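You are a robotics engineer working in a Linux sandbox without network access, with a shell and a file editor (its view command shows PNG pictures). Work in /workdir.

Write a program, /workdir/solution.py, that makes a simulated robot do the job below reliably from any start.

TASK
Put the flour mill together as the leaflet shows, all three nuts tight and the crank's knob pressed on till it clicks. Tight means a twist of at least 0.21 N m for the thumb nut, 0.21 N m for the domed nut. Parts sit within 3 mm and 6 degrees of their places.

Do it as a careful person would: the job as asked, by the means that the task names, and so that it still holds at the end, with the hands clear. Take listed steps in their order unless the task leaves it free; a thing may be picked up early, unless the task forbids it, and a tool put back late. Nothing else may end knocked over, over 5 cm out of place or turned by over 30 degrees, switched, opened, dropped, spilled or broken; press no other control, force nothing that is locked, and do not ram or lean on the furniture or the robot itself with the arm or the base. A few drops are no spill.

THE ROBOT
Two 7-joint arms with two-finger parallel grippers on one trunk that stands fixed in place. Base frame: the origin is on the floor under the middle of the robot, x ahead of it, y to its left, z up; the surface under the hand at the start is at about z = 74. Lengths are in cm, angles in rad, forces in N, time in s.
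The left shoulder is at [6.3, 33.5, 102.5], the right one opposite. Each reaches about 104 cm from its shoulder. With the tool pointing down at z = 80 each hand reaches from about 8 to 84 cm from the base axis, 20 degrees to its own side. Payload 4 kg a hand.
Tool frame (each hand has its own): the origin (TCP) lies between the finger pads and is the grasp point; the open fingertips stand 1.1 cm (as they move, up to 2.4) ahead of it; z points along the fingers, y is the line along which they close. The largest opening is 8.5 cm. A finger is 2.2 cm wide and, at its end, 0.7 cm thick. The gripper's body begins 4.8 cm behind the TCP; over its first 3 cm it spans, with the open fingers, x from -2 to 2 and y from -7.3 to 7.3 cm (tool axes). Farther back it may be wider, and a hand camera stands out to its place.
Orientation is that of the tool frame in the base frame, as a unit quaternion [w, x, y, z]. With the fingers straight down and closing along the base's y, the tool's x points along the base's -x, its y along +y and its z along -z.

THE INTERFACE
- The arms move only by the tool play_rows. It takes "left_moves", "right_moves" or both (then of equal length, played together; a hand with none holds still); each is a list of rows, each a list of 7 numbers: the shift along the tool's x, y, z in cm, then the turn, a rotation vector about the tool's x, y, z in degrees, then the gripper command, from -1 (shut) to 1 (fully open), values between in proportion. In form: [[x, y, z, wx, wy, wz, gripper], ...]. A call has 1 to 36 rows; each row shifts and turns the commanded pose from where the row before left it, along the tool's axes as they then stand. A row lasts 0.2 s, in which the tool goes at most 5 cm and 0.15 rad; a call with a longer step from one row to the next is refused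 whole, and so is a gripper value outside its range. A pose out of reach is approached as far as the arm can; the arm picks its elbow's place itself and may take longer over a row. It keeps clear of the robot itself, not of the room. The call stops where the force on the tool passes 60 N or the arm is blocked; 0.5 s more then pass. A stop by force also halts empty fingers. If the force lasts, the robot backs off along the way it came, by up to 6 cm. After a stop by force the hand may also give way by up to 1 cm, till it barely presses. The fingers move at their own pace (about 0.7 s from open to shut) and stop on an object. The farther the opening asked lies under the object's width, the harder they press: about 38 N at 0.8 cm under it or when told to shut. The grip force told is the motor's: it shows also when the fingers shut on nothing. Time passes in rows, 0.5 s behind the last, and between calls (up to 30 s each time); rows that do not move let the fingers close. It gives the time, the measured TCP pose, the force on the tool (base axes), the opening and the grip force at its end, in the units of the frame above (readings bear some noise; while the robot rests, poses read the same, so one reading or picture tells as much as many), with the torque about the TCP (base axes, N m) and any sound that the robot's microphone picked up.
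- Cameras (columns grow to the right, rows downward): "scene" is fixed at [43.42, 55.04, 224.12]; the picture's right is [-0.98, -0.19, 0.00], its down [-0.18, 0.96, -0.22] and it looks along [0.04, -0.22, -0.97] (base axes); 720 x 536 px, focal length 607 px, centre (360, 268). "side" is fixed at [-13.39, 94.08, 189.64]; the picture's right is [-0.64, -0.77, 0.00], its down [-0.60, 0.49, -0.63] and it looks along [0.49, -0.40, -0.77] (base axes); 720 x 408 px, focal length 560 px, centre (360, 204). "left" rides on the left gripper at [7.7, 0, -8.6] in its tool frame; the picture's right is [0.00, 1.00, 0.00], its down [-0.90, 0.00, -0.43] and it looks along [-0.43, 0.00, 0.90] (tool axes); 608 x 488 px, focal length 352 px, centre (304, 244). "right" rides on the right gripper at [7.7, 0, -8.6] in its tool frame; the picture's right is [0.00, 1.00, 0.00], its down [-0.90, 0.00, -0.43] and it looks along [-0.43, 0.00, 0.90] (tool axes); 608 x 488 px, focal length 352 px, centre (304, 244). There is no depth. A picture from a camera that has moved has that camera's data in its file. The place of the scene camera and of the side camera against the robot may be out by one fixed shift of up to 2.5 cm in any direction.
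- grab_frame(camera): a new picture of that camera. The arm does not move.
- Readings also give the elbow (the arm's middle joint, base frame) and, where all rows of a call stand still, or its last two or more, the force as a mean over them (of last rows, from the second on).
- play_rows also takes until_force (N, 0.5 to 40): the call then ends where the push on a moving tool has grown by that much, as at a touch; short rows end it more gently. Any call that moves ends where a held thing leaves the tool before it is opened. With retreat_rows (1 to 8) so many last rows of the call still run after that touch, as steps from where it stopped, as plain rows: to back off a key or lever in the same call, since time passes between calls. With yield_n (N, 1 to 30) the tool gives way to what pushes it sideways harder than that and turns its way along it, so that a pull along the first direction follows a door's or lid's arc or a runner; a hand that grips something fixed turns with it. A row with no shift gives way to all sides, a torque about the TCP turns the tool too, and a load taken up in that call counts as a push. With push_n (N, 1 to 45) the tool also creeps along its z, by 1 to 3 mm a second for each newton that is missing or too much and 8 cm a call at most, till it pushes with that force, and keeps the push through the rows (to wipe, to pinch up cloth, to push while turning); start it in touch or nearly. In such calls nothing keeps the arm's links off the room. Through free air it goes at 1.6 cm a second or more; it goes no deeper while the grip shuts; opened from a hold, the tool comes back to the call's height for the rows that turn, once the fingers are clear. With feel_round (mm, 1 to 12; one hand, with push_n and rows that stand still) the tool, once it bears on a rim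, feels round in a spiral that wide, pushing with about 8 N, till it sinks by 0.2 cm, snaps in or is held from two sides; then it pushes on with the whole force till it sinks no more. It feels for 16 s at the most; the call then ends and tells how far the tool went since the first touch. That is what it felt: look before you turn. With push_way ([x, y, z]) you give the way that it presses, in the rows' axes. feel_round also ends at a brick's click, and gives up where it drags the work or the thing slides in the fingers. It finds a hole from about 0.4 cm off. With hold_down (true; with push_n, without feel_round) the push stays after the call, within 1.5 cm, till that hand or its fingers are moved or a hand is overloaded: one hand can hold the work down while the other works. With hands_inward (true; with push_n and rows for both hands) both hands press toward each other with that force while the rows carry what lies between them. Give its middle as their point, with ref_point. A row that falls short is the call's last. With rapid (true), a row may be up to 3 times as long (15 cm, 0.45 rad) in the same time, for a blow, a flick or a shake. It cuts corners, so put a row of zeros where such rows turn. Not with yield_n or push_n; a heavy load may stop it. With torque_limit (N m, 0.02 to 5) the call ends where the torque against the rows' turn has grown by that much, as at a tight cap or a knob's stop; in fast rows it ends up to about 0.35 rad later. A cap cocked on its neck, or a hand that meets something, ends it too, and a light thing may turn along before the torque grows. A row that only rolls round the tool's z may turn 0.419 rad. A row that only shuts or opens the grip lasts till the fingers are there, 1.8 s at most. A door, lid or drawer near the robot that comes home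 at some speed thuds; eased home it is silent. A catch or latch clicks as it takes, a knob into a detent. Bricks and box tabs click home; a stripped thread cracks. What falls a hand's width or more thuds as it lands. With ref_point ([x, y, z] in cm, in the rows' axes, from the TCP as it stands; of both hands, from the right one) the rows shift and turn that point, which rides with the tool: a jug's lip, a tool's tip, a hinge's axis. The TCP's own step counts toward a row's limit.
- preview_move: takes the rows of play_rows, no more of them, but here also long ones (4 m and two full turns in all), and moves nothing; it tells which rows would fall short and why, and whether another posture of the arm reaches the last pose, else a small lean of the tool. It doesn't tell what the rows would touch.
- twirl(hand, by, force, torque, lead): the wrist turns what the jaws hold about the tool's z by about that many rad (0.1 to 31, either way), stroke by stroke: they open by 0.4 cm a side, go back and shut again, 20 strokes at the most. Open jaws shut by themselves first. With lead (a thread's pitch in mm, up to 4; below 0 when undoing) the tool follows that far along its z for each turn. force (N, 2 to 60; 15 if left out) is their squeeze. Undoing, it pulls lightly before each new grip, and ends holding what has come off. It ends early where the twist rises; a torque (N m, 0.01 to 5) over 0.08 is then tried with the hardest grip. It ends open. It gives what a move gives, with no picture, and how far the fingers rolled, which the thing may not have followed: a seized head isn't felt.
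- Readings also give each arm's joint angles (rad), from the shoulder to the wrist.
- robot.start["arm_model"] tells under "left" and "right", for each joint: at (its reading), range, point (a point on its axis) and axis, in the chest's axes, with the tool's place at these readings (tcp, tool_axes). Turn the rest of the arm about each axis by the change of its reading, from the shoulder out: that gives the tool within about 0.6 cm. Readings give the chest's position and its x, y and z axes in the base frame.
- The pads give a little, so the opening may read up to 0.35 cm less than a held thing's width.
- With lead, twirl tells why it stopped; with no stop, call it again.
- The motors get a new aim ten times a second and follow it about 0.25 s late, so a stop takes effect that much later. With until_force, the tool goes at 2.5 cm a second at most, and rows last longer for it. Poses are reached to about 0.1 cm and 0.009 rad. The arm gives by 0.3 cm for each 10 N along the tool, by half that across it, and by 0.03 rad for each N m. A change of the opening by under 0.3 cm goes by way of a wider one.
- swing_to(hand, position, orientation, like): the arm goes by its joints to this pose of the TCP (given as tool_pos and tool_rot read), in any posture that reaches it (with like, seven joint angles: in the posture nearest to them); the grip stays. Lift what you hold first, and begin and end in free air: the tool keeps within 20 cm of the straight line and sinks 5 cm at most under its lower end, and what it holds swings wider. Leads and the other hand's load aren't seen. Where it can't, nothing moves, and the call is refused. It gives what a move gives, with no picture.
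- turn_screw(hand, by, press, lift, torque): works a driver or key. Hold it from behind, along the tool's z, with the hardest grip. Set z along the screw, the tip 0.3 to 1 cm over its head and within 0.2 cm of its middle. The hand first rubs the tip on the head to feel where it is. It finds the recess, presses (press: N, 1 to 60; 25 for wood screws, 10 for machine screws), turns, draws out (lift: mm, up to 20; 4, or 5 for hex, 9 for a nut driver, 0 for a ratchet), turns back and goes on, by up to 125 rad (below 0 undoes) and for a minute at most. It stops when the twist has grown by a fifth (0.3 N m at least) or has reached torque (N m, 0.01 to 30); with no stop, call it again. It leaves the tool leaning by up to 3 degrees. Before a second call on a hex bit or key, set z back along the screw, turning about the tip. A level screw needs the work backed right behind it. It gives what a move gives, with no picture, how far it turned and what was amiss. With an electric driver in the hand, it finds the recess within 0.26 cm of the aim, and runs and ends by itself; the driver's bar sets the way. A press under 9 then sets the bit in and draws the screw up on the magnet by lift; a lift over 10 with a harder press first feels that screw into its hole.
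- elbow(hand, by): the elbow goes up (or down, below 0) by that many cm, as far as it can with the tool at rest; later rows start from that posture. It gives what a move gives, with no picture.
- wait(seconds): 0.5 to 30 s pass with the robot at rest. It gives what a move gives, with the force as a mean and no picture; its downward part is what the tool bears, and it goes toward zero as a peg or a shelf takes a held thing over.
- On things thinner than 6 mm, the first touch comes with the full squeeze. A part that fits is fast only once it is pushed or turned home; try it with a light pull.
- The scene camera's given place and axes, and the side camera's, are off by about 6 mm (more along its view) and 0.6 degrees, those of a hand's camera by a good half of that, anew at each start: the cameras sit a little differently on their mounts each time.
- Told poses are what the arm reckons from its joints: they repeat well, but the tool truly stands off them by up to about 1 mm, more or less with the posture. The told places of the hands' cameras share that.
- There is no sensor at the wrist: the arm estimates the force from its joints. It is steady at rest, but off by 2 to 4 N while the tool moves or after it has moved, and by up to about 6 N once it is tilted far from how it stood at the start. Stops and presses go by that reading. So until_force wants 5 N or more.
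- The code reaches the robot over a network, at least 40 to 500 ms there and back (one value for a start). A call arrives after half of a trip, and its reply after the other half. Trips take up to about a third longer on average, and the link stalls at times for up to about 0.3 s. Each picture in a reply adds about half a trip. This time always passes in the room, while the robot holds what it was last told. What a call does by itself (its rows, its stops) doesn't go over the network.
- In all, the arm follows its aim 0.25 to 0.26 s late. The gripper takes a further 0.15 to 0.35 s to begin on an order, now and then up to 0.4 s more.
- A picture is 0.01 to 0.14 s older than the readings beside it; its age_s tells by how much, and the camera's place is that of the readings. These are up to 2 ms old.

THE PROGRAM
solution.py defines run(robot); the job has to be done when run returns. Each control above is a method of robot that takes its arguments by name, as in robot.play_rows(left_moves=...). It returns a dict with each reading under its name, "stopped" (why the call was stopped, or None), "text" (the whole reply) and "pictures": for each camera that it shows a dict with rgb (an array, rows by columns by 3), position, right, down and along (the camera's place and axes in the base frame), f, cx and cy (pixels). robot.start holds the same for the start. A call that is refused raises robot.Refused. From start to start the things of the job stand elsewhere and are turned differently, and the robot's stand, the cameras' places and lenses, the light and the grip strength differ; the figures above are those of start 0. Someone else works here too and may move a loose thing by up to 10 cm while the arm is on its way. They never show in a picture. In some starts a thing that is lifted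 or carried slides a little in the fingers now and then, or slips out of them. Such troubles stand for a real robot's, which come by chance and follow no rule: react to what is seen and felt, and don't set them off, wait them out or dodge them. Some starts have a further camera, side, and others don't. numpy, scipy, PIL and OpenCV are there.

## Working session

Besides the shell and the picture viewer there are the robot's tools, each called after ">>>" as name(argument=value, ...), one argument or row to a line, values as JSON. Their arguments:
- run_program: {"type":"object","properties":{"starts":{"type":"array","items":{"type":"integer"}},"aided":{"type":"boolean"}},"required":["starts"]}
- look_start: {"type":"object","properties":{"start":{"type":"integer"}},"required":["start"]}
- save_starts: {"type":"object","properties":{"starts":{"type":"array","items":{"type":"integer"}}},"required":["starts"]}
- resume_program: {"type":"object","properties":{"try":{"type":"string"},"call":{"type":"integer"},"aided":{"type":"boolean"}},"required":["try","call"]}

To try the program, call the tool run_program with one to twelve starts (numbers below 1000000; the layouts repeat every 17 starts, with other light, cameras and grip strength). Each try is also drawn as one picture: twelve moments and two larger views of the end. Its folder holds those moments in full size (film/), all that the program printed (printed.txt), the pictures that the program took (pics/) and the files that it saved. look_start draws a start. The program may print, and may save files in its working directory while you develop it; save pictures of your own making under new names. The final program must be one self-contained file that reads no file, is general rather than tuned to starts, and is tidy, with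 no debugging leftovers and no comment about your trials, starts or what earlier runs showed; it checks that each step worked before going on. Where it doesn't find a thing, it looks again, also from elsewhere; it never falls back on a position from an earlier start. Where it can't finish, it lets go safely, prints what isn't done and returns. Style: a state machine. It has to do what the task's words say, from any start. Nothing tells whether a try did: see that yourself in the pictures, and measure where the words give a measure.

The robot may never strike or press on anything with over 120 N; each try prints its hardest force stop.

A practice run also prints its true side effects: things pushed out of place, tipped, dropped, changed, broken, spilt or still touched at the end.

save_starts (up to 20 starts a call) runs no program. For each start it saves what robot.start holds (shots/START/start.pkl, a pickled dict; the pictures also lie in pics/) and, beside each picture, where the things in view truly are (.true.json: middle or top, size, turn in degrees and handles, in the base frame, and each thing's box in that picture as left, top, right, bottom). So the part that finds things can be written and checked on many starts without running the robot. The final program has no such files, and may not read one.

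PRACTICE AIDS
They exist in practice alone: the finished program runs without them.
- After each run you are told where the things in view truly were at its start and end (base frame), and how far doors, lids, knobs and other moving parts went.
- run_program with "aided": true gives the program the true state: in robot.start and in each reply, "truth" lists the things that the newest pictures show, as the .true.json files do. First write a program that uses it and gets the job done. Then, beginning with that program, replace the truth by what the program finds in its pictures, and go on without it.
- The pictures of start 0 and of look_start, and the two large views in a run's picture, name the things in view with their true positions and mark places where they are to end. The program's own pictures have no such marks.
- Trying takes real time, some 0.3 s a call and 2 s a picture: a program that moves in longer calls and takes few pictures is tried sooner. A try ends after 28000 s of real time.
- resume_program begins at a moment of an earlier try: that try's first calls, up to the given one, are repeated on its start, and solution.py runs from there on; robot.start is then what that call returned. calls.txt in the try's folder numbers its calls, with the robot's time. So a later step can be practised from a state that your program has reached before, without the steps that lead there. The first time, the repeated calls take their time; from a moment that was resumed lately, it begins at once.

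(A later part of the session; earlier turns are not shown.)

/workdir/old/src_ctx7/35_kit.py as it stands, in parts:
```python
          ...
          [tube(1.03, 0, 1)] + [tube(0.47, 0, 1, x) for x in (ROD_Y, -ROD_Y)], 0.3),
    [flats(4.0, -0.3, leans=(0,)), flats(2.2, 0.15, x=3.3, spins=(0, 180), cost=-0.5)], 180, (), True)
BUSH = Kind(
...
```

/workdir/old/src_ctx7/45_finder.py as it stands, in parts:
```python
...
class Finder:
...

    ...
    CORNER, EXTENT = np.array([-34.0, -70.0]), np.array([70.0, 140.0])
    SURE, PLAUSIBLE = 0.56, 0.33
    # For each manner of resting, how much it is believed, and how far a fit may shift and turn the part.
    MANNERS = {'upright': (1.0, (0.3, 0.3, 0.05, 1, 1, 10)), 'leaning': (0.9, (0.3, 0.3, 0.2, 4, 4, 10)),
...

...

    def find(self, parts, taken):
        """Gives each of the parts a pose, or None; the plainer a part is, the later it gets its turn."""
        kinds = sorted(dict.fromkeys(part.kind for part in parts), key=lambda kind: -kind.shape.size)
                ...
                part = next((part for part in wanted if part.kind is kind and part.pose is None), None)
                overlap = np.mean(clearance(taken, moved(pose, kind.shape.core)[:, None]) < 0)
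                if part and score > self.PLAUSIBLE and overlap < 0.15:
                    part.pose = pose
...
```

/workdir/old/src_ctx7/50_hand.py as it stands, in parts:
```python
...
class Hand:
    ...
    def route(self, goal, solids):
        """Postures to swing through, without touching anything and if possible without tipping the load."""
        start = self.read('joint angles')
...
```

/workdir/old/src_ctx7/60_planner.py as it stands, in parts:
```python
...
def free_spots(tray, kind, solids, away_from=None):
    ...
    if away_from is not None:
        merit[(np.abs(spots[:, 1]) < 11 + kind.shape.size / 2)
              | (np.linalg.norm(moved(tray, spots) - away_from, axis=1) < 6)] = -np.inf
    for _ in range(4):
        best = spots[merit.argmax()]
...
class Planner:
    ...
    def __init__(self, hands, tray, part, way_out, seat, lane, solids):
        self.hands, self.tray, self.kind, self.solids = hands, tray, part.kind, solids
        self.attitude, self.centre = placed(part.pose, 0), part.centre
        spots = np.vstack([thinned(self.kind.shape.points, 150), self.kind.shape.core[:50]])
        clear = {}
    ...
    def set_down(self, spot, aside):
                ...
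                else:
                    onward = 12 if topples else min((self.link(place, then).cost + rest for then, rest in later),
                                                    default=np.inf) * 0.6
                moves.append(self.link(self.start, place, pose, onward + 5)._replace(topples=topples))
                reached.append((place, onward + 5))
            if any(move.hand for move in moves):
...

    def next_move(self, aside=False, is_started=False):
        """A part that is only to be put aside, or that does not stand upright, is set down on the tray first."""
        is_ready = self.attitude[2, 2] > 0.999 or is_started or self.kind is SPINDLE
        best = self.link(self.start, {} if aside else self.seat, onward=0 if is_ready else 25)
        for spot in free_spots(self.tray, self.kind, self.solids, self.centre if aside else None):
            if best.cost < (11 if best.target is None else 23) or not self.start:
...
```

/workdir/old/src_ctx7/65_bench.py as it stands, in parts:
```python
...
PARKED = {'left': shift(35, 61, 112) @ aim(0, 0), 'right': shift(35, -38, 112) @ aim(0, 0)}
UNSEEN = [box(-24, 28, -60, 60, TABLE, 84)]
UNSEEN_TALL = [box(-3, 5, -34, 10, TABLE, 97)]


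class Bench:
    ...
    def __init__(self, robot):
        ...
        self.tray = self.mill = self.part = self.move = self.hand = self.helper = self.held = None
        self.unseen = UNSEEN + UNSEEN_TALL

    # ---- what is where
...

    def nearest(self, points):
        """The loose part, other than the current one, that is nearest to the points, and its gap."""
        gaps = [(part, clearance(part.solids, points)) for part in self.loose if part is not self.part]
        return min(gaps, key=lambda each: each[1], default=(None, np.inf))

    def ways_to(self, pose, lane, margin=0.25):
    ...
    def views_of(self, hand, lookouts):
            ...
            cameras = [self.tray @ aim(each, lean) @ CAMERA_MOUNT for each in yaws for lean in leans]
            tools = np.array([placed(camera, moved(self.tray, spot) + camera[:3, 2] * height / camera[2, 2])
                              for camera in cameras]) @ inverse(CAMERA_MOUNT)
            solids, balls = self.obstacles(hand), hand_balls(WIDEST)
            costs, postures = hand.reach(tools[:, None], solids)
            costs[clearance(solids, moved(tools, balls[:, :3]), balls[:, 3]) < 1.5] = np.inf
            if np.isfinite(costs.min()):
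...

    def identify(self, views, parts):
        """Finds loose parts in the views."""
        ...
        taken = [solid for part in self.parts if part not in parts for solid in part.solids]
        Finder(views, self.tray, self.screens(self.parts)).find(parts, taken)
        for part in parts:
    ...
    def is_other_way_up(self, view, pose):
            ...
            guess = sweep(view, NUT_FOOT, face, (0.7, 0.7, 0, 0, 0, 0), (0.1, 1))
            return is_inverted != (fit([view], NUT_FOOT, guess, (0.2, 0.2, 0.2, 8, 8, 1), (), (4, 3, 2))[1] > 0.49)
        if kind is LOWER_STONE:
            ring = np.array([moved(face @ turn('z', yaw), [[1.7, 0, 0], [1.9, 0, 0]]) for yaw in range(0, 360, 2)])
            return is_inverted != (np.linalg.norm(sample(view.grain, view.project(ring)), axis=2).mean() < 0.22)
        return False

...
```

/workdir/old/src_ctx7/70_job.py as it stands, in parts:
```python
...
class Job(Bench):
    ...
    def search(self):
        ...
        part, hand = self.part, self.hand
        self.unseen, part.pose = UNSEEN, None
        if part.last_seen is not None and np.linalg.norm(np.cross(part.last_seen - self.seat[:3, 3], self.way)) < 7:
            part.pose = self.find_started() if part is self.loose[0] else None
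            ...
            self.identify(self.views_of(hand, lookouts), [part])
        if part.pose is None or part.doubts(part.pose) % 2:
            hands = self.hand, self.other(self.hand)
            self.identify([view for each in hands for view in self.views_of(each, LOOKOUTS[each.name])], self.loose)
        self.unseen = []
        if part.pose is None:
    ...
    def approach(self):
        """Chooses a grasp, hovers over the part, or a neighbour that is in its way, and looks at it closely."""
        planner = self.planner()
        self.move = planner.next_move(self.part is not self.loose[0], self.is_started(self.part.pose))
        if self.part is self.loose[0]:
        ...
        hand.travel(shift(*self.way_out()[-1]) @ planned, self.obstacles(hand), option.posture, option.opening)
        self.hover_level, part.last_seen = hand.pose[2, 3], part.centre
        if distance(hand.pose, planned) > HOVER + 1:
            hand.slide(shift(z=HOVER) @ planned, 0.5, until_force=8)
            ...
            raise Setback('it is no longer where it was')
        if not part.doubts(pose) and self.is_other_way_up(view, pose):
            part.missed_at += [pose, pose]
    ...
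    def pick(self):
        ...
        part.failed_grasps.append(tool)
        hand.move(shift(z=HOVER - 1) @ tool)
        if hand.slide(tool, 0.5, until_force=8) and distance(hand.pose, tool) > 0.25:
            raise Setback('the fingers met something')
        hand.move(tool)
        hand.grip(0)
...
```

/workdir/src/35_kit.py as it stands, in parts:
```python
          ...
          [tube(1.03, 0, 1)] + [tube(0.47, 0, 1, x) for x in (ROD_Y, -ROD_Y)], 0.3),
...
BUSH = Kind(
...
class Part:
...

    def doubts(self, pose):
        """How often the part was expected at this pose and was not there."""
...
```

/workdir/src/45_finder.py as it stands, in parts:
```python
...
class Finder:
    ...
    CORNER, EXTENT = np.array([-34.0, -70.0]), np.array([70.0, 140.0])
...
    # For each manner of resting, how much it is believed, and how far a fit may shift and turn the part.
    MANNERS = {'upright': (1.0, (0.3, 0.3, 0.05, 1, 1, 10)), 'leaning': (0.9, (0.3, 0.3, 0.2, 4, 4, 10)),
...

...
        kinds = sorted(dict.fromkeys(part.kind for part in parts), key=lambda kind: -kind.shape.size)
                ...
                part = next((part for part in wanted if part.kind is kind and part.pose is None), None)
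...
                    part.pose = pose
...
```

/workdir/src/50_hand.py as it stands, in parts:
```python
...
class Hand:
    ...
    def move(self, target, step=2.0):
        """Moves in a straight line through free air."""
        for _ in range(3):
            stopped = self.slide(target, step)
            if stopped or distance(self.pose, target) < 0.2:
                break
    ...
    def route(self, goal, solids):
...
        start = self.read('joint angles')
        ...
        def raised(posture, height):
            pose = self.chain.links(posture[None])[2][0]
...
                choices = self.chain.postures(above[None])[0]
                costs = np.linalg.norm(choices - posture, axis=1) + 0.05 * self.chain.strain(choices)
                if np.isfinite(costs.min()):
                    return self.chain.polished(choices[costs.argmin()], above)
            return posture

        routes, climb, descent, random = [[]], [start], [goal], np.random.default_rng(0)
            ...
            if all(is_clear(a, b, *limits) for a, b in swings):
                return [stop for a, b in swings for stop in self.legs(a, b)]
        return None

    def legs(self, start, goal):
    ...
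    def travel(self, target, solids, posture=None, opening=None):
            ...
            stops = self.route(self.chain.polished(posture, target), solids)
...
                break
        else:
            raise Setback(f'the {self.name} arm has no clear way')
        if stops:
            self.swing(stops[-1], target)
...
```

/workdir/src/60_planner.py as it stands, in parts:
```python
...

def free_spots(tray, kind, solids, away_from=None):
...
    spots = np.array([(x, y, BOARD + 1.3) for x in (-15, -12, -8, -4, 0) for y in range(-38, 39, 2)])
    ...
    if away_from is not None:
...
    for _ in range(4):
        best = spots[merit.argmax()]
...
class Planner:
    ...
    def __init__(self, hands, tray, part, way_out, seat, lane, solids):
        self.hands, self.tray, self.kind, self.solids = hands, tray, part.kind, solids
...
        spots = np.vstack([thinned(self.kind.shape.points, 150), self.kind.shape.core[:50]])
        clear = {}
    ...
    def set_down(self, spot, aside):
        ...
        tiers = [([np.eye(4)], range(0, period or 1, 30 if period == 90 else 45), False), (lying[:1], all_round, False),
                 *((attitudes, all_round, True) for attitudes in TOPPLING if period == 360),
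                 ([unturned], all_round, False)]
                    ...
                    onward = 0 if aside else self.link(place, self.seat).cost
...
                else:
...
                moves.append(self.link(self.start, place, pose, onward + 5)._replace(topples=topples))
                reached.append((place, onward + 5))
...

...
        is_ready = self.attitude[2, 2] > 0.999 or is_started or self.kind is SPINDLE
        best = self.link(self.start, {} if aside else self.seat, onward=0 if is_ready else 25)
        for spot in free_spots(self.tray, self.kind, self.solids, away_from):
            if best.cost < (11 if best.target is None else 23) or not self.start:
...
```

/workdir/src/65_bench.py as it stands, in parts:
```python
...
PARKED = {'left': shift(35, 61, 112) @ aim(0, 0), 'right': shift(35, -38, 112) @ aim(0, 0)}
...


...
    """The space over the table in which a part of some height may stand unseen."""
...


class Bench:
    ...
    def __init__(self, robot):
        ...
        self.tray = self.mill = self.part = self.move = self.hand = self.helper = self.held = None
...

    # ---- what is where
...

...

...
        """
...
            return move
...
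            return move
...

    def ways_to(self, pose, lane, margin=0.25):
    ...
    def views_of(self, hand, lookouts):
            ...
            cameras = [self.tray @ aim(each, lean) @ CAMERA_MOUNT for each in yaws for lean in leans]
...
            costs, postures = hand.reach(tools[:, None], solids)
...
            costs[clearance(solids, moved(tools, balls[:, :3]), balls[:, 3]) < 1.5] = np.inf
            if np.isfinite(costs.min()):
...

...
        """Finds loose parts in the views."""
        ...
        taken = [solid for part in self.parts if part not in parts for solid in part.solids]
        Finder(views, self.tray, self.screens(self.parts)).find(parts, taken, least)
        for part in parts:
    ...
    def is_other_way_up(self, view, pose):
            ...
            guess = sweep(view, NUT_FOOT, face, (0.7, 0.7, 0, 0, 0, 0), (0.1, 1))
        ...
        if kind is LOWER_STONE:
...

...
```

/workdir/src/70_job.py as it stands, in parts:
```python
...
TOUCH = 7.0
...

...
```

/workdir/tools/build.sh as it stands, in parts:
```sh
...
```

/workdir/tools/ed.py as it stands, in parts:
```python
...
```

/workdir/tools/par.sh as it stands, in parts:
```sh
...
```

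```bash
cd /workdir; export OMP_NUM_THREADS=1 OPENBLAS_NUM_THREADS=1; cat > /tmp/e1.py <<'E'
exec(open('tools/ed.py').read())
edit('src/35_kit.py',
("""    [flats(4.0, -0.3, leans=(0,)), flats(2.2, 0.15, x=3.3, spins=(0, 180), cost=-0.5)], 180, (), True)""",
"""    [flats(4.0, -0.3, leans=(0,)), flats(2.2, 0.15, x=3.3, spins=(0, 180), cost=-0.5), faces(1.0, 0.1, 0)],
    180, (turn('x', 90),), True)"""))
edit('src/60_planner.py',
('''def free_spots(tray, kind, solids, away_from=None):
    """Roomy spots of the tray, those near the mill's front first; away from a place, they keep off that front too."""''',
'''def free_spots(tray, kind, solids, away_from=None):
    """Roomy spots of the tray, those near the mill's front first; away from points, they keep off that front too."""'''),
("""        merit[(np.abs(spots[:, 1]) < 11 + kind.shape.size / 2)
              | (np.linalg.norm(moved(tray, spots) - away_from, axis=1) < 6)] = -np.inf
""","""        gaps = np.linalg.norm(moved(tray, spots)[:, None] - away_from, axis=2).min(1)
        merit[np.minimum(np.abs(spots[:, 1]) - 11, gaps - 6) < kind.shape.size / 2] = -np.inf
"""),
("        self.attitude, self.centre = placed(part.pose, 0), part.centre\n","        self.attitude = placed(part.pose, 0)\n"),
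("""                else:
                    onward = 12 if topples else min((self.link(place, then).cost + rest for then, rest in later),
                                                    default=np.inf) * 0.6
""","""                elif topples:
                    onward = 12 + 10 * abs(pose[2, 0])
                else:
                    onward = 0.6 * min((self.link(place, then).cost + rest for then, rest in later), default=np.inf)
"""),
('''    def next_move(self, aside=False, is_started=False):
        """A part that is only to be put aside, or that does not stand upright, is set down on the tray first."""
''','''    def next_move(self, away_from=None, is_started=False):
        """A part that is only to be taken away from some points, or is not upright, is set down on the tray first."""
        aside = away_from is not None
'''),
("self.solids, self.centre if aside else None):","self.solids, away_from):"))
edit('src/45_finder.py',
("    SURE, PLAUSIBLE = 0.56, 0.33\n","    SURE, PLAUSIBLE, CONCEIVABLE = 0.56, 0.33, 0.25\n"),
('''    def find(self, parts, taken):
        """Gives each of the parts a pose, or None; the plainer a part is, the later it gets its turn."""''',
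'''    def find(self, parts, taken, least):
        """Gives each of the parts a pose that scores at least so much, or None; the plainer ones come last."""'''),
("""                overlap = np.mean(clearance(taken, moved(pose, kind.shape.core)[:, None]) < 0)
                if part and score > self.PLAUSIBLE and overlap < 0.15:""",
"""                gaps = clearance(taken, moved(pose, kind.shape.core)[:, None])
                if part and score > least and np.mean(gaps < 0) < 0.15 and gaps.min() > -0.7:"""))
edit('src/65_bench.py',
("""UNSEEN = [box(-24, 28, -60, 60, TABLE, 84)]
UNSEEN_TALL = [box(-3, 5, -34, 10, TABLE, 97)]

""","""TALL_PARTS = box(-3, 5, -34, 10, TABLE, 97)


def uncharted(height):
    \"\"\"The space over the table in which a part of some height may stand unseen.\"\"\"
    return box(-24, 28, -60, 60, TABLE, max(84, BOARD + height + 1))

"""),
("        self.unseen = UNSEEN + UNSEEN_TALL\n","        self.unseen = [uncharted(0), TALL_PARTS]\n"),
('''    def nearest(self, points):
        """The loose part, other than the current one, that is nearest to the points, and its gap."""
        gaps = [(part, clearance(part.solids, points)) for part in self.loose if part is not self.part]
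        return min(gaps, key=lambda each: each[1], default=(None, np.inf))
''','''    def next_move(self, waiting=()):
        """The next move of the current part, for which others may be waiting to make room.

        If a neighbour is in its way in turn, that one becomes the current part.
        """
        part, planner, is_due = self.part, self.planner(), self.part is self.loose[0]
        away_from = None if is_due else np.vstack([part.centre, *(each.outline(each.pose) for each in waiting)])
        move, needed = planner.next_move(away_from, self.is_started(part.pose)), part.outline(part.pose)
        if is_due and (move.hand or not planner.seat):
            needed = (part.outline(self.seat) + self.lane[:, None]).reshape(-1, 3)
        elif move.hand or len(waiting) > 1:
            return move
        gaps = {each: clearance(each.solids, needed) for each in self.loose if each not in (part, *waiting)}
        if min(gaps.values(), default=6) >= (0.4 if move.hand else 6):
            return move
        self.part = min(gaps, key=gaps.get)
        return self.next_move((*waiting, part))
'''),
("""            tools = np.array([placed(camera, moved(self.tray, spot) + camera[:3, 2] * height / camera[2, 2])
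                              for camera in cameras]) @ inverse(CAMERA_MOUNT)
            solids, balls = self.obstacles(hand), hand_balls(WIDEST)
            costs, postures = hand.reach(tools[:, None], solids)
""","""            tools = np.array([placed(camera, moved(self.tray, spot) + camera[:3, 2] * each / camera[2, 2])
                              for each in (height, height + 5) for camera in cameras]) @ inverse(CAMERA_MOUNT)
            solids, balls = self.obstacles(hand), np.vstack([hand_balls(each) for each in (0, WIDEST / 2, WIDEST)])
            costs, postures = hand.reach(tools[:, None], solids)
            costs[len(cameras):] += 100
"""),
("    def identify(self, views, parts):","    def identify(self, views, parts, least=Finder.PLAUSIBLE):"),
(".find(parts, taken)",".find(parts, taken, least)"),
("""            return is_inverted != (fit([view], NUT_FOOT, guess, (0.2, 0.2, 0.2, 8, 8, 1), (), (4, 3, 2))[1] > 0.49)
""","""            _, support = fit([view], NUT_FOOT, guess, (0.2, 0.2, 0.2, 8, 8, 1), (), (4, 3, 2))
            return is_inverted != (support > (0.42 if kind is THUMB_NUT else 0.49))
"""),
("""            ring = np.array([moved(face @ turn('z', yaw), [[1.7, 0, 0], [1.9, 0, 0]]) for yaw in range(0, 360, 2)])
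            return is_inverted != (np.linalg.norm(sample(view.grain, view.project(ring)), axis=2).mean() < 0.22)
""","""            spoke = np.outer([1.6, 1.8, 2.0], [1, 0, 0])
            tones = sample(view.image, view.project(np.array([moved(face @ turn('z', yaw), spoke) for yaw in range(360)])))
            twelvefold = np.abs(np.fft.rfft(tones[..., 0] - tones[..., 1], axis=0)[12]).mean() / 180
            return is_inverted != (twelvefold < 2)
"""))
between('src/70_job.py',"        planner = self.planner()\n        self.move = planner.next_move(","        self.use(self.move.hand)",
"""        self.move = self.next_move()
        self.part.last_seen = self.part.centre
        if self.move.hand is None:
            self.part.missed_at.append(self.part.pose)
            raise Setback('no grasp suits it')
""")
edit('src/70_job.py',
("        self.hover_level, part.last_seen = hand.pose[2, 3], part.centre\n","        self.hover_level = hand.pose[2, 3]\n"),
("        if not part.doubts(pose) and self.is_other_way_up(view, pose):","        if part.doubts(pose) < 2 and self.is_other_way_up(view, pose):"),
("        self.unseen, part.pose = UNSEEN, None\n","        self.unseen, part.pose = [uncharted(part.kind.shape.high[2])], None\n"),
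("""        if part.pose is None or part.doubts(part.pose) % 2:
            hands = self.hand, self.other(self.hand)
            self.identify([view for each in hands for view in self.views_of(each, LOOKOUTS[each.name])], self.loose)
""","""        if part.pose is None or part.doubts(part.pose) % 2 or self.setbacks % 3 == 2:
            hands = self.hand, self.other(self.hand)
            views = [view for each in hands for view in self.views_of(each, LOOKOUTS[each.name])]
            self.identify(views, self.loose, Finder.CONCEIVABLE)
"""),
("""            return State.SHUT if part.kind is DRAWER else State.CHECK
        return State.APPROACH

    def approach""","""            return State.SHUT if part.kind is DRAWER else State.CHECK
        return State.CHOOSE

    def approach"""),
("""        hand.move(shift(z=HOVER - 1) @ tool)
        if hand.slide(tool, 0.5, until_force=8) and distance(hand.pose, tool) > 0.25:
            raise Setback('the fingers met something')
""","""        over_rim = shift(*2.2 * part.pose[:3, 2]) @ tool
        stops = [over_rim, tool] if grasp.width < THIN_WALL and part.pose[2, 2] < 0.99 else [tool]
        hand.move(placed(tool, [*stops[0][:2, 3], tool[2, 3] + HOVER - 1]))
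        if any(hand.slide(stop, 0.5, until_force=8) and distance(hand.pose, stop) > 0.25 for stop in stops):
            raise Setback('the fingers met something')
"""),
("PITCH = 0.125\n","PITCH = 0.125\nTHIN_WALL = 0.5\n"),
("""        for _ in range(3):
            self.let_go()
            if self.draw_back():""","""        for attempt in range(3):
            if attempt or self.held is not None or not self.hand.opening:
                self.let_go()
            if self.draw_back():"""))
edit('src/50_hand.py',
('''        """Postures to swing through, without touching anything and if possible without tipping the load."""''',
'''        """Postures to swing through, without touching anything and if possible without tipping the load, or None."""'''),
("""            pose = self.chain.links(posture[None])[2][0]
            above = shift(z=height - pose[2, 3]) @ pose
            choices = self.chain.postures(above[None])[0]
            costs = np.linalg.norm(choices - posture, axis=1) + 0.05 * self.chain.strain(choices)
            if height < pose[2, 3] + 1 or np.isinf(costs.min()):
                return posture
            return self.chain.polished(choices[costs.argmin()], above)
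""","""            pose = self.chain.links(posture[None])[2][0]
            inward = unit((self.chain.shoulder - pose[:3, 3]) * [1, 1, 0])
            for pull in (0, 5, 10) if height > pose[2, 3] + 1 else ():
                above = shift(*pull * inward + (height - pose[2, 3]) * UP) @ pose
                choices = self.chain.postures(above[None])[0]
                costs = np.linalg.norm(choices - posture, axis=1) + 0.05 * self.chain.strain(choices)
                if np.isfinite(costs.min()):
                    return self.chain.polished(choices[costs.argmin()], above)
            return posture
"""),
("""                return [stop for a, b in swings for stop in self.legs(a, b)]
        raise Setback(f'the {self.name} arm has no clear way')
""","""                return [stop for a, b in swings for stop in self.legs(a, b)]
        return None
"""),
("""            if all(self.swing(stop, self.chain.links(stop[None])[2][0]) for stop in stops[:-1]):
                break
        else:
            raise Setback(f'the {self.name} arm does not take the way it should')
""","""            if stops is None:
                self.slide(shift(z=4) @ self.pose, 0.5, until_force=8)
            elif all(self.swing(stop, self.chain.links(stop[None])[2][0]) for stop in stops[:-1]):
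                break
        else:
            raise Setback(f'the {self.name} arm has no clear way')
"""))
E
python /tmp/e1.py; cat src/*.py | awk 'length>120'; cat tools/sim.py; cat tools/sim2.py
```

```text
            tones = sample(view.image, view.project(np.array([moved(face @ turn('z', yaw), spoke) for yaw in range(360)])))
"""kinematic dry run: python tools/sim.py STARTS"""
import off,types,time,traceback
from data import *
from find1 import KN
G=vars(off)
class Fake:
    Refused=KeyError
    def __init__(s,st):
        s.start=st; s.r={k:v for k,v in st.items() if k!='pictures'}; s.n=0; s.looks=0; s.notes=[]
    def hand(s,h): return getattr(s.job,h)
    def T(s,h): return s.hand(h).chain.links(np.array([s.r[h+'_joint angles']]))[2][0]
    def set(s,h,q):
        s.r=dict(s.r); s.r[h+'_joint angles']=list(q); T=s.T(h); s.r[h+'_tool_pos']=T[:3,3]; s.r[h+'_tool_rot']=quaternion(T); s.r['stopped']=None; s.r['text']=''
        c=s.hand(h).chain
        if min((q-c.low).min(),(c.high-q).min())<0: s.note('limit')
        return s.r
    def note(s,t):
        t=f'{t}:{s.job.part.kind.name[:5] if s.job.part else ""}:{s.state}'
        if t not in s.notes: s.notes.append(t)
    def swing_to(s,hand,like,**k): s.n+=1; return s.set(hand,np.array(like))
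    def play_rows(s,left_moves=None,right_moves=None,**k):
        s.n+=1; h='left' if left_moves else 'right'; H=s.hand(h); T=s.T(h); q=np.array(s.r[h+'_joint angles']); j=s.job; stop=None
        for row in left_moves or right_moves:
            T=T@shift(*row[:3])@twist(np.radians(row[3:6])); q=H.chain.polished(q,T); s.set(h,q)
            if distance(T,s.T(h))>.2: s.note('short')
            if s.state=='insert' and j.height<0.01 and 'until_force' in k: stop='touch'; break
        L=H.load; H.load=np.zeros((0,4)); op=H.opening; H.opening=0
        g=H.gaps(q[None],j.obstacles(H,j.part if H is j.hand else j.the(CRANK)))[0]; H.load=L; H.opening=op
        if g<-.12: s.note(f'hit{g:.1f}')
        w=(row[6]+1)/2*WIDEST
        if w<.01: w=j.move.option.grasp.width if (s.state=='pick' or j.held is not None) and H is j.hand else (.75 if H is j.helper else 0)
        s.r[h+'_gripper_width']=w; s.r['stopped']=stop; s.r['heard']='snap' if s.state=='press' else ''
        return s.r
    def twirl(s,hand,**k):
        s.r['stopped']='torque'; return s.r
    def wait(s,**k): return s.r
    def grab_frame(s,camera):
        s.looks+=1; C=s.T(camera)@CAMERA_MOUNT
        return dict(pictures={camera:dict(s.start['pictures'][camera],position=C[:3,3],right=C[:3,0],down=C[:3,1],along=C[:3,2])})
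G['fit']=lambda v,sh,p,*a,**k:(p,.9); G['sweep']=lambda v,sh,p,*a,**k:p; G['likeness']=lambda *a:.9; G['fit_held']=lambda v,k,p,*a:(p,.9)
Bench.is_other_way_up=lambda *a:False
def setup(s):
    st=pickle.load(open(f'shots/{s%17}/start.pkl','rb')); R=Fake(st); j=R.job=Job(R); j.tray=j.mill=views_of(s)[0].mill; j.unseen=[]; R.state=''
    for h in('left','right'): j.link.readings=R.set(h,np.array(st[h+'_joint angles']))
    for n,p in pickle.load(open(f'v/found{s}.pkl','rb')):
        if p is not None: next(q for q in j.parts if q.kind is KN[n] and q.pose is None).pose=settled(KN[n],p)
    j.the(SPINDLE).pose=j.mill@shift(2.7,-17.2,75.2)
    if s==10: j.the(DOMED_NUT).pose=j.mill@shift(13,-28,76.2)@turn('x',180)
    return R,j
def go(R,j,tag):
    t0=time.time(); state=State.CHOOSE; o=''
    while state is not State.END:
        R.state=state.name.lower()
        try: state=getattr(j,R.state)()
        except Setback as e: o+=f' !!{R.state} {j.part.kind.name}: {e}'; break
        if state is State.PICK: m=j.move; o+=f" {j.part.kind.name[:3]}{'' if j.part is j.loose[0] else '*'}:{m.hand.name[0]}{m.option.grasp.family[3]}"
    print(tag,f'{time.time()-t0:.0f}s calls {R.n} looks {R.looks}',o if '-v' in sys.argv or '!!' in o else '',*R.notes,flush=True)
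if __name__=='__main__':
    for s in ARGS: go(*setup(s),s)
"""dry run of re-orientation from odd attitudes"""
from sim import *
C=[(CRANK,'x',90),(CRANK,'x',-90),(CRANK,'y',192),(DRAWER,'x',90),(DRAWER,'x',180),(DRAWER,'y',90),(DRAWER,'y',53),(DRAWER,'x',30),(HOPPER,'x',180),(HOPPER,'y',70),(DOMED_NUT,'y',157),(THUMB_NUT,'y',180),(LOWER_STONE,'y',180),(BEARING,'y',180),(SPINDLE,'y',92),(PILLAR,'y',90),(CASE,'y',90),(BUSH,'y',180)]
rng=np.random.default_rng(ARGS[0])
for kind,ax,t in C:
    R,j=setup(ARGS[0]); p=j.the(kind)
    for q in j.parts[:j.parts.index(p)]: j.part=q; q.pose=j.home; q.fitted=True
    while 1:
        P=turn('z',rng.uniform(0,360))@turn(ax,t)@shift(*-kind.shape.centre); x,y=rng.uniform(-18,15),rng.uniform(-35,30); P=shift(x,y)@P
        pts=moved(P,kind.shape.points); P=j.mill@shift(z=(ground_level(pts)-pts[:,2]).max())@P
        if clearance(j.solids(p),moved(P,kind.shape.points)+.7*UP)>.6 and P[2,3]<82: break
    p.pose=P; o=''; state=State.APPROACH; j.part=p; t0=time.time(); j.hand=j.left
    for _ in range(30):
        R.state=state.name.lower()
        if state is State.SEARCH: c=p.centre; a=p.pose; u=twist(unit(np.cross(a[:3,2],UP))*np.radians(angle(a[:3,2],UP)))@a; p.pose=placed(u,[*a[:2,3],BOARD]); state=State.APPROACH; continue
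        try: state=getattr(j,R.state)()
        except Setback as e: o+=f' !!{R.state}: {e}'; break
        if state is State.CARRY and j.part is p: break
        if state is State.PICK: m=j.move; o+=f" {'' if j.part is p else j.part.kind.name[:4]+'*'}{m.hand.name[0]}{m.option.grasp.family[3]}/w{m.option.grasp.width}>"+('seat' if m.target is None else f"{angle(m.target[:3,2],UP):.0f}"+'T'*m.topples)
    print(kind.name[:8],ax,t,f'({x:.0f},{y:.0f}) {time.time()-t0:.0f}s',o,*R.notes,flush=True)
```

```bash
cd /workdir; export OMP_NUM_THREADS=1 OPENBLAS_NUM_THREADS=1; cat > /tmp/e2.py <<'E'
exec(open('tools/ed.py').read())
edit('src/35_kit.py',
("""    def doubts(self, pose):""","""    def outline(self, pose):
        return moved(pose, thinned(self.kind.shape.points, 150))

    def doubts(self, pose):"""))
edit('src/65_bench.py',
("""            spoke = np.outer([1.6, 1.8, 2.0], [1, 0, 0])
            tones = sample(view.image, view.project(np.array([moved(face @ turn('z', yaw), spoke) for yaw in range(360)])))
""","""            ring = [moved(face @ turn('z', yaw), np.outer([1.6, 1.8, 2.0], [1, 0, 0])) for yaw in range(360)]
            tones = sample(view.image, view.project(np.array(ring)))
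"""))
edit('tools/sim2.py',("C=[(CRANK","C=[(BRIDGE,'x',90),(CRANK"))
E
python /tmp/e2.py; (python tools/sim2.py 2 > /tmp/c.txt 2>&1 &) ; timeout 570 tools/par.sh sim; cat /tmp/c.txt
```

```text
The mill is put together.
0 74s calls 469 looks 106  hit-0.1:beari:insert hit-0.1:beari:release
The mill is put together.
1 61s calls 413 looks 97 
The mill is put together.
2 81s calls 460 looks 103  hit-0.1:beari:insert hit-0.1:beari:release
The mill is put together.
3 67s calls 419 looks 100 
The mill is put together.
4 68s calls 445 looks 100 
The mill is put together.
5 62s calls 409 looks 100 
The mill is put together.
7 63s calls 471 looks 106  hit-0.1:beari:insert hit-0.1:beari:release
The mill is put together.
8 67s calls 456 looks 103  hit-0.1:beari:insert hit-0.1:beari:release
The mill is put together.
9 82s calls 478 looks 106  hit-0.1:beari:insert hit-0.1:beari:release
The mill is put together.
10 102s calls 518 looks 109  hit-0.1:beari:insert hit-0.1:beari:release
The mill is put together.
11 58s calls 428 looks 103  hit-0.1:beari:insert hit-0.1:beari:release
The mill is put together.
13 61s calls 429 looks 100 
The mill is put together.
14 75s calls 419 looks 97  hit-0.1:beari:insert hit-0.1:beari:release
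The mill is put together.
15 49s calls 475 looks 109 
bridge b x 90 (-16,-17) 40s  cran*l35/w1.6>0 thum*l0/w2.75>0 !!approach: no grasp suits it
crank x 90 (14,9) 45s  l15/w1.2>45T l15/w1.6>seat
crank x -90 (-12,-13) 42s  l0/w1.2>45T l0/w1.6>seat
crank y 192 (12,-4) 112s  l35/w1.6>168 l55/w1.6>60T l0/w1.6>seat
drawer x 90 (11,9) 6s  draw*l0/w5.6>0 !!approach: no grasp suits it
drawer x 180 (14,3) 20s  l0/w5.6>90 l70/w5.6>0 l0/w5.6>seat
drawer y 90 (-5,-22) 7s  l35/w0.45>0 l0/w5.6>seat
drawer y 53 (-1,26) 7s  l25/w5.6>0 l0/w5.6>seat
drawer x 30 (14,-20) 9s  l0/w5.6>0 l0/w5.6>seat
hopper x 180 (14,5) 7s  l55/w5.8>70 l55/w0.35>0 l35/w0.35>seat
hopper y 70 (-3,17) 3s  l15/w0.35>0 l35/w0.35>seat
domed nu y 157 (0,17) 19s  l35/w2.9>90 l55/w2.9>90 r55/w2.9>0 l0/w2.9>seat
thumb nu y 180 (14,4) 10s  l55/w2.75>90 r55/w2.75>0 l0/w2.75>seat
lower mi y 180 (12,9) 26s  l15/w4.75>180 r55/w4.75>90 l55/w4.75>0 r55/w4.75>seat
bearing y 180 (-14,28) 17s  l70/w3.1>68 l55/w3.1>0 l15/w3.1>seat
spindle y 92 (5,-29) 32s  pill*l0/w2.0>0 bush*l0/w3.1>90 pill*l0/w2.0>0 r55/w1.18>0 l0/w1.18>seat
pillar y 90 (5,13) 13s  l55/w2.0>90 l55/w2.0>0 l15/w2.0>seat
stone ca y 90 (-13,-1) 28s  r70/w5.9>90 l70/w5.9>0 r55/w5.9>seat
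bush y 180 (-2,24) 12s  l55/w2.8>90 r55/w2.8>0 l15/w2.8>seat
```

```bash
cd /workdir; export OMP_NUM_THREADS=1 OPENBLAS_NUM_THREADS=1; sed -i 's/for attitudes in TOPPLING if period == 360/for attitudes in TOPPLING if period > 90/' src/60_planner.py; timeout 100 python tools/sim2.py 2 | head -1; tools/build.sh; free -m
```

```text
bridge b x 90 (-16,-17) 15s  l15/w1.0>45T l0/w2.2>seat
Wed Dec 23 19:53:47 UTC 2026
               total        used        free      shared  buff/cache   available
Mem:            3984         407        3388          13         440        3577
Swap:              0           0           0Traceback (most recent call last):
  File "/workdir/tools/sim2.py", line 20, in <module>
    print(kind.name[:8],ax,t,f'({x:.0f},{y:.0f}) {time.time()-t0:.0f}s',o,*R.notes,flush=True)
    ~~~~~^^^^^^^^^^^^^^^^^^^^^^^^^^^^^^^^^^^^^^^^^^^^^^^^^^^^^^^^^^^^^^^^^^^^^^^^^^^^^^^^^^^^^
BrokenPipeError: [Errno 32] Broken pipe
Exception ignored on flushing sys.stdout:
BrokenPipeError: [Errno 32] Broken pipe
```

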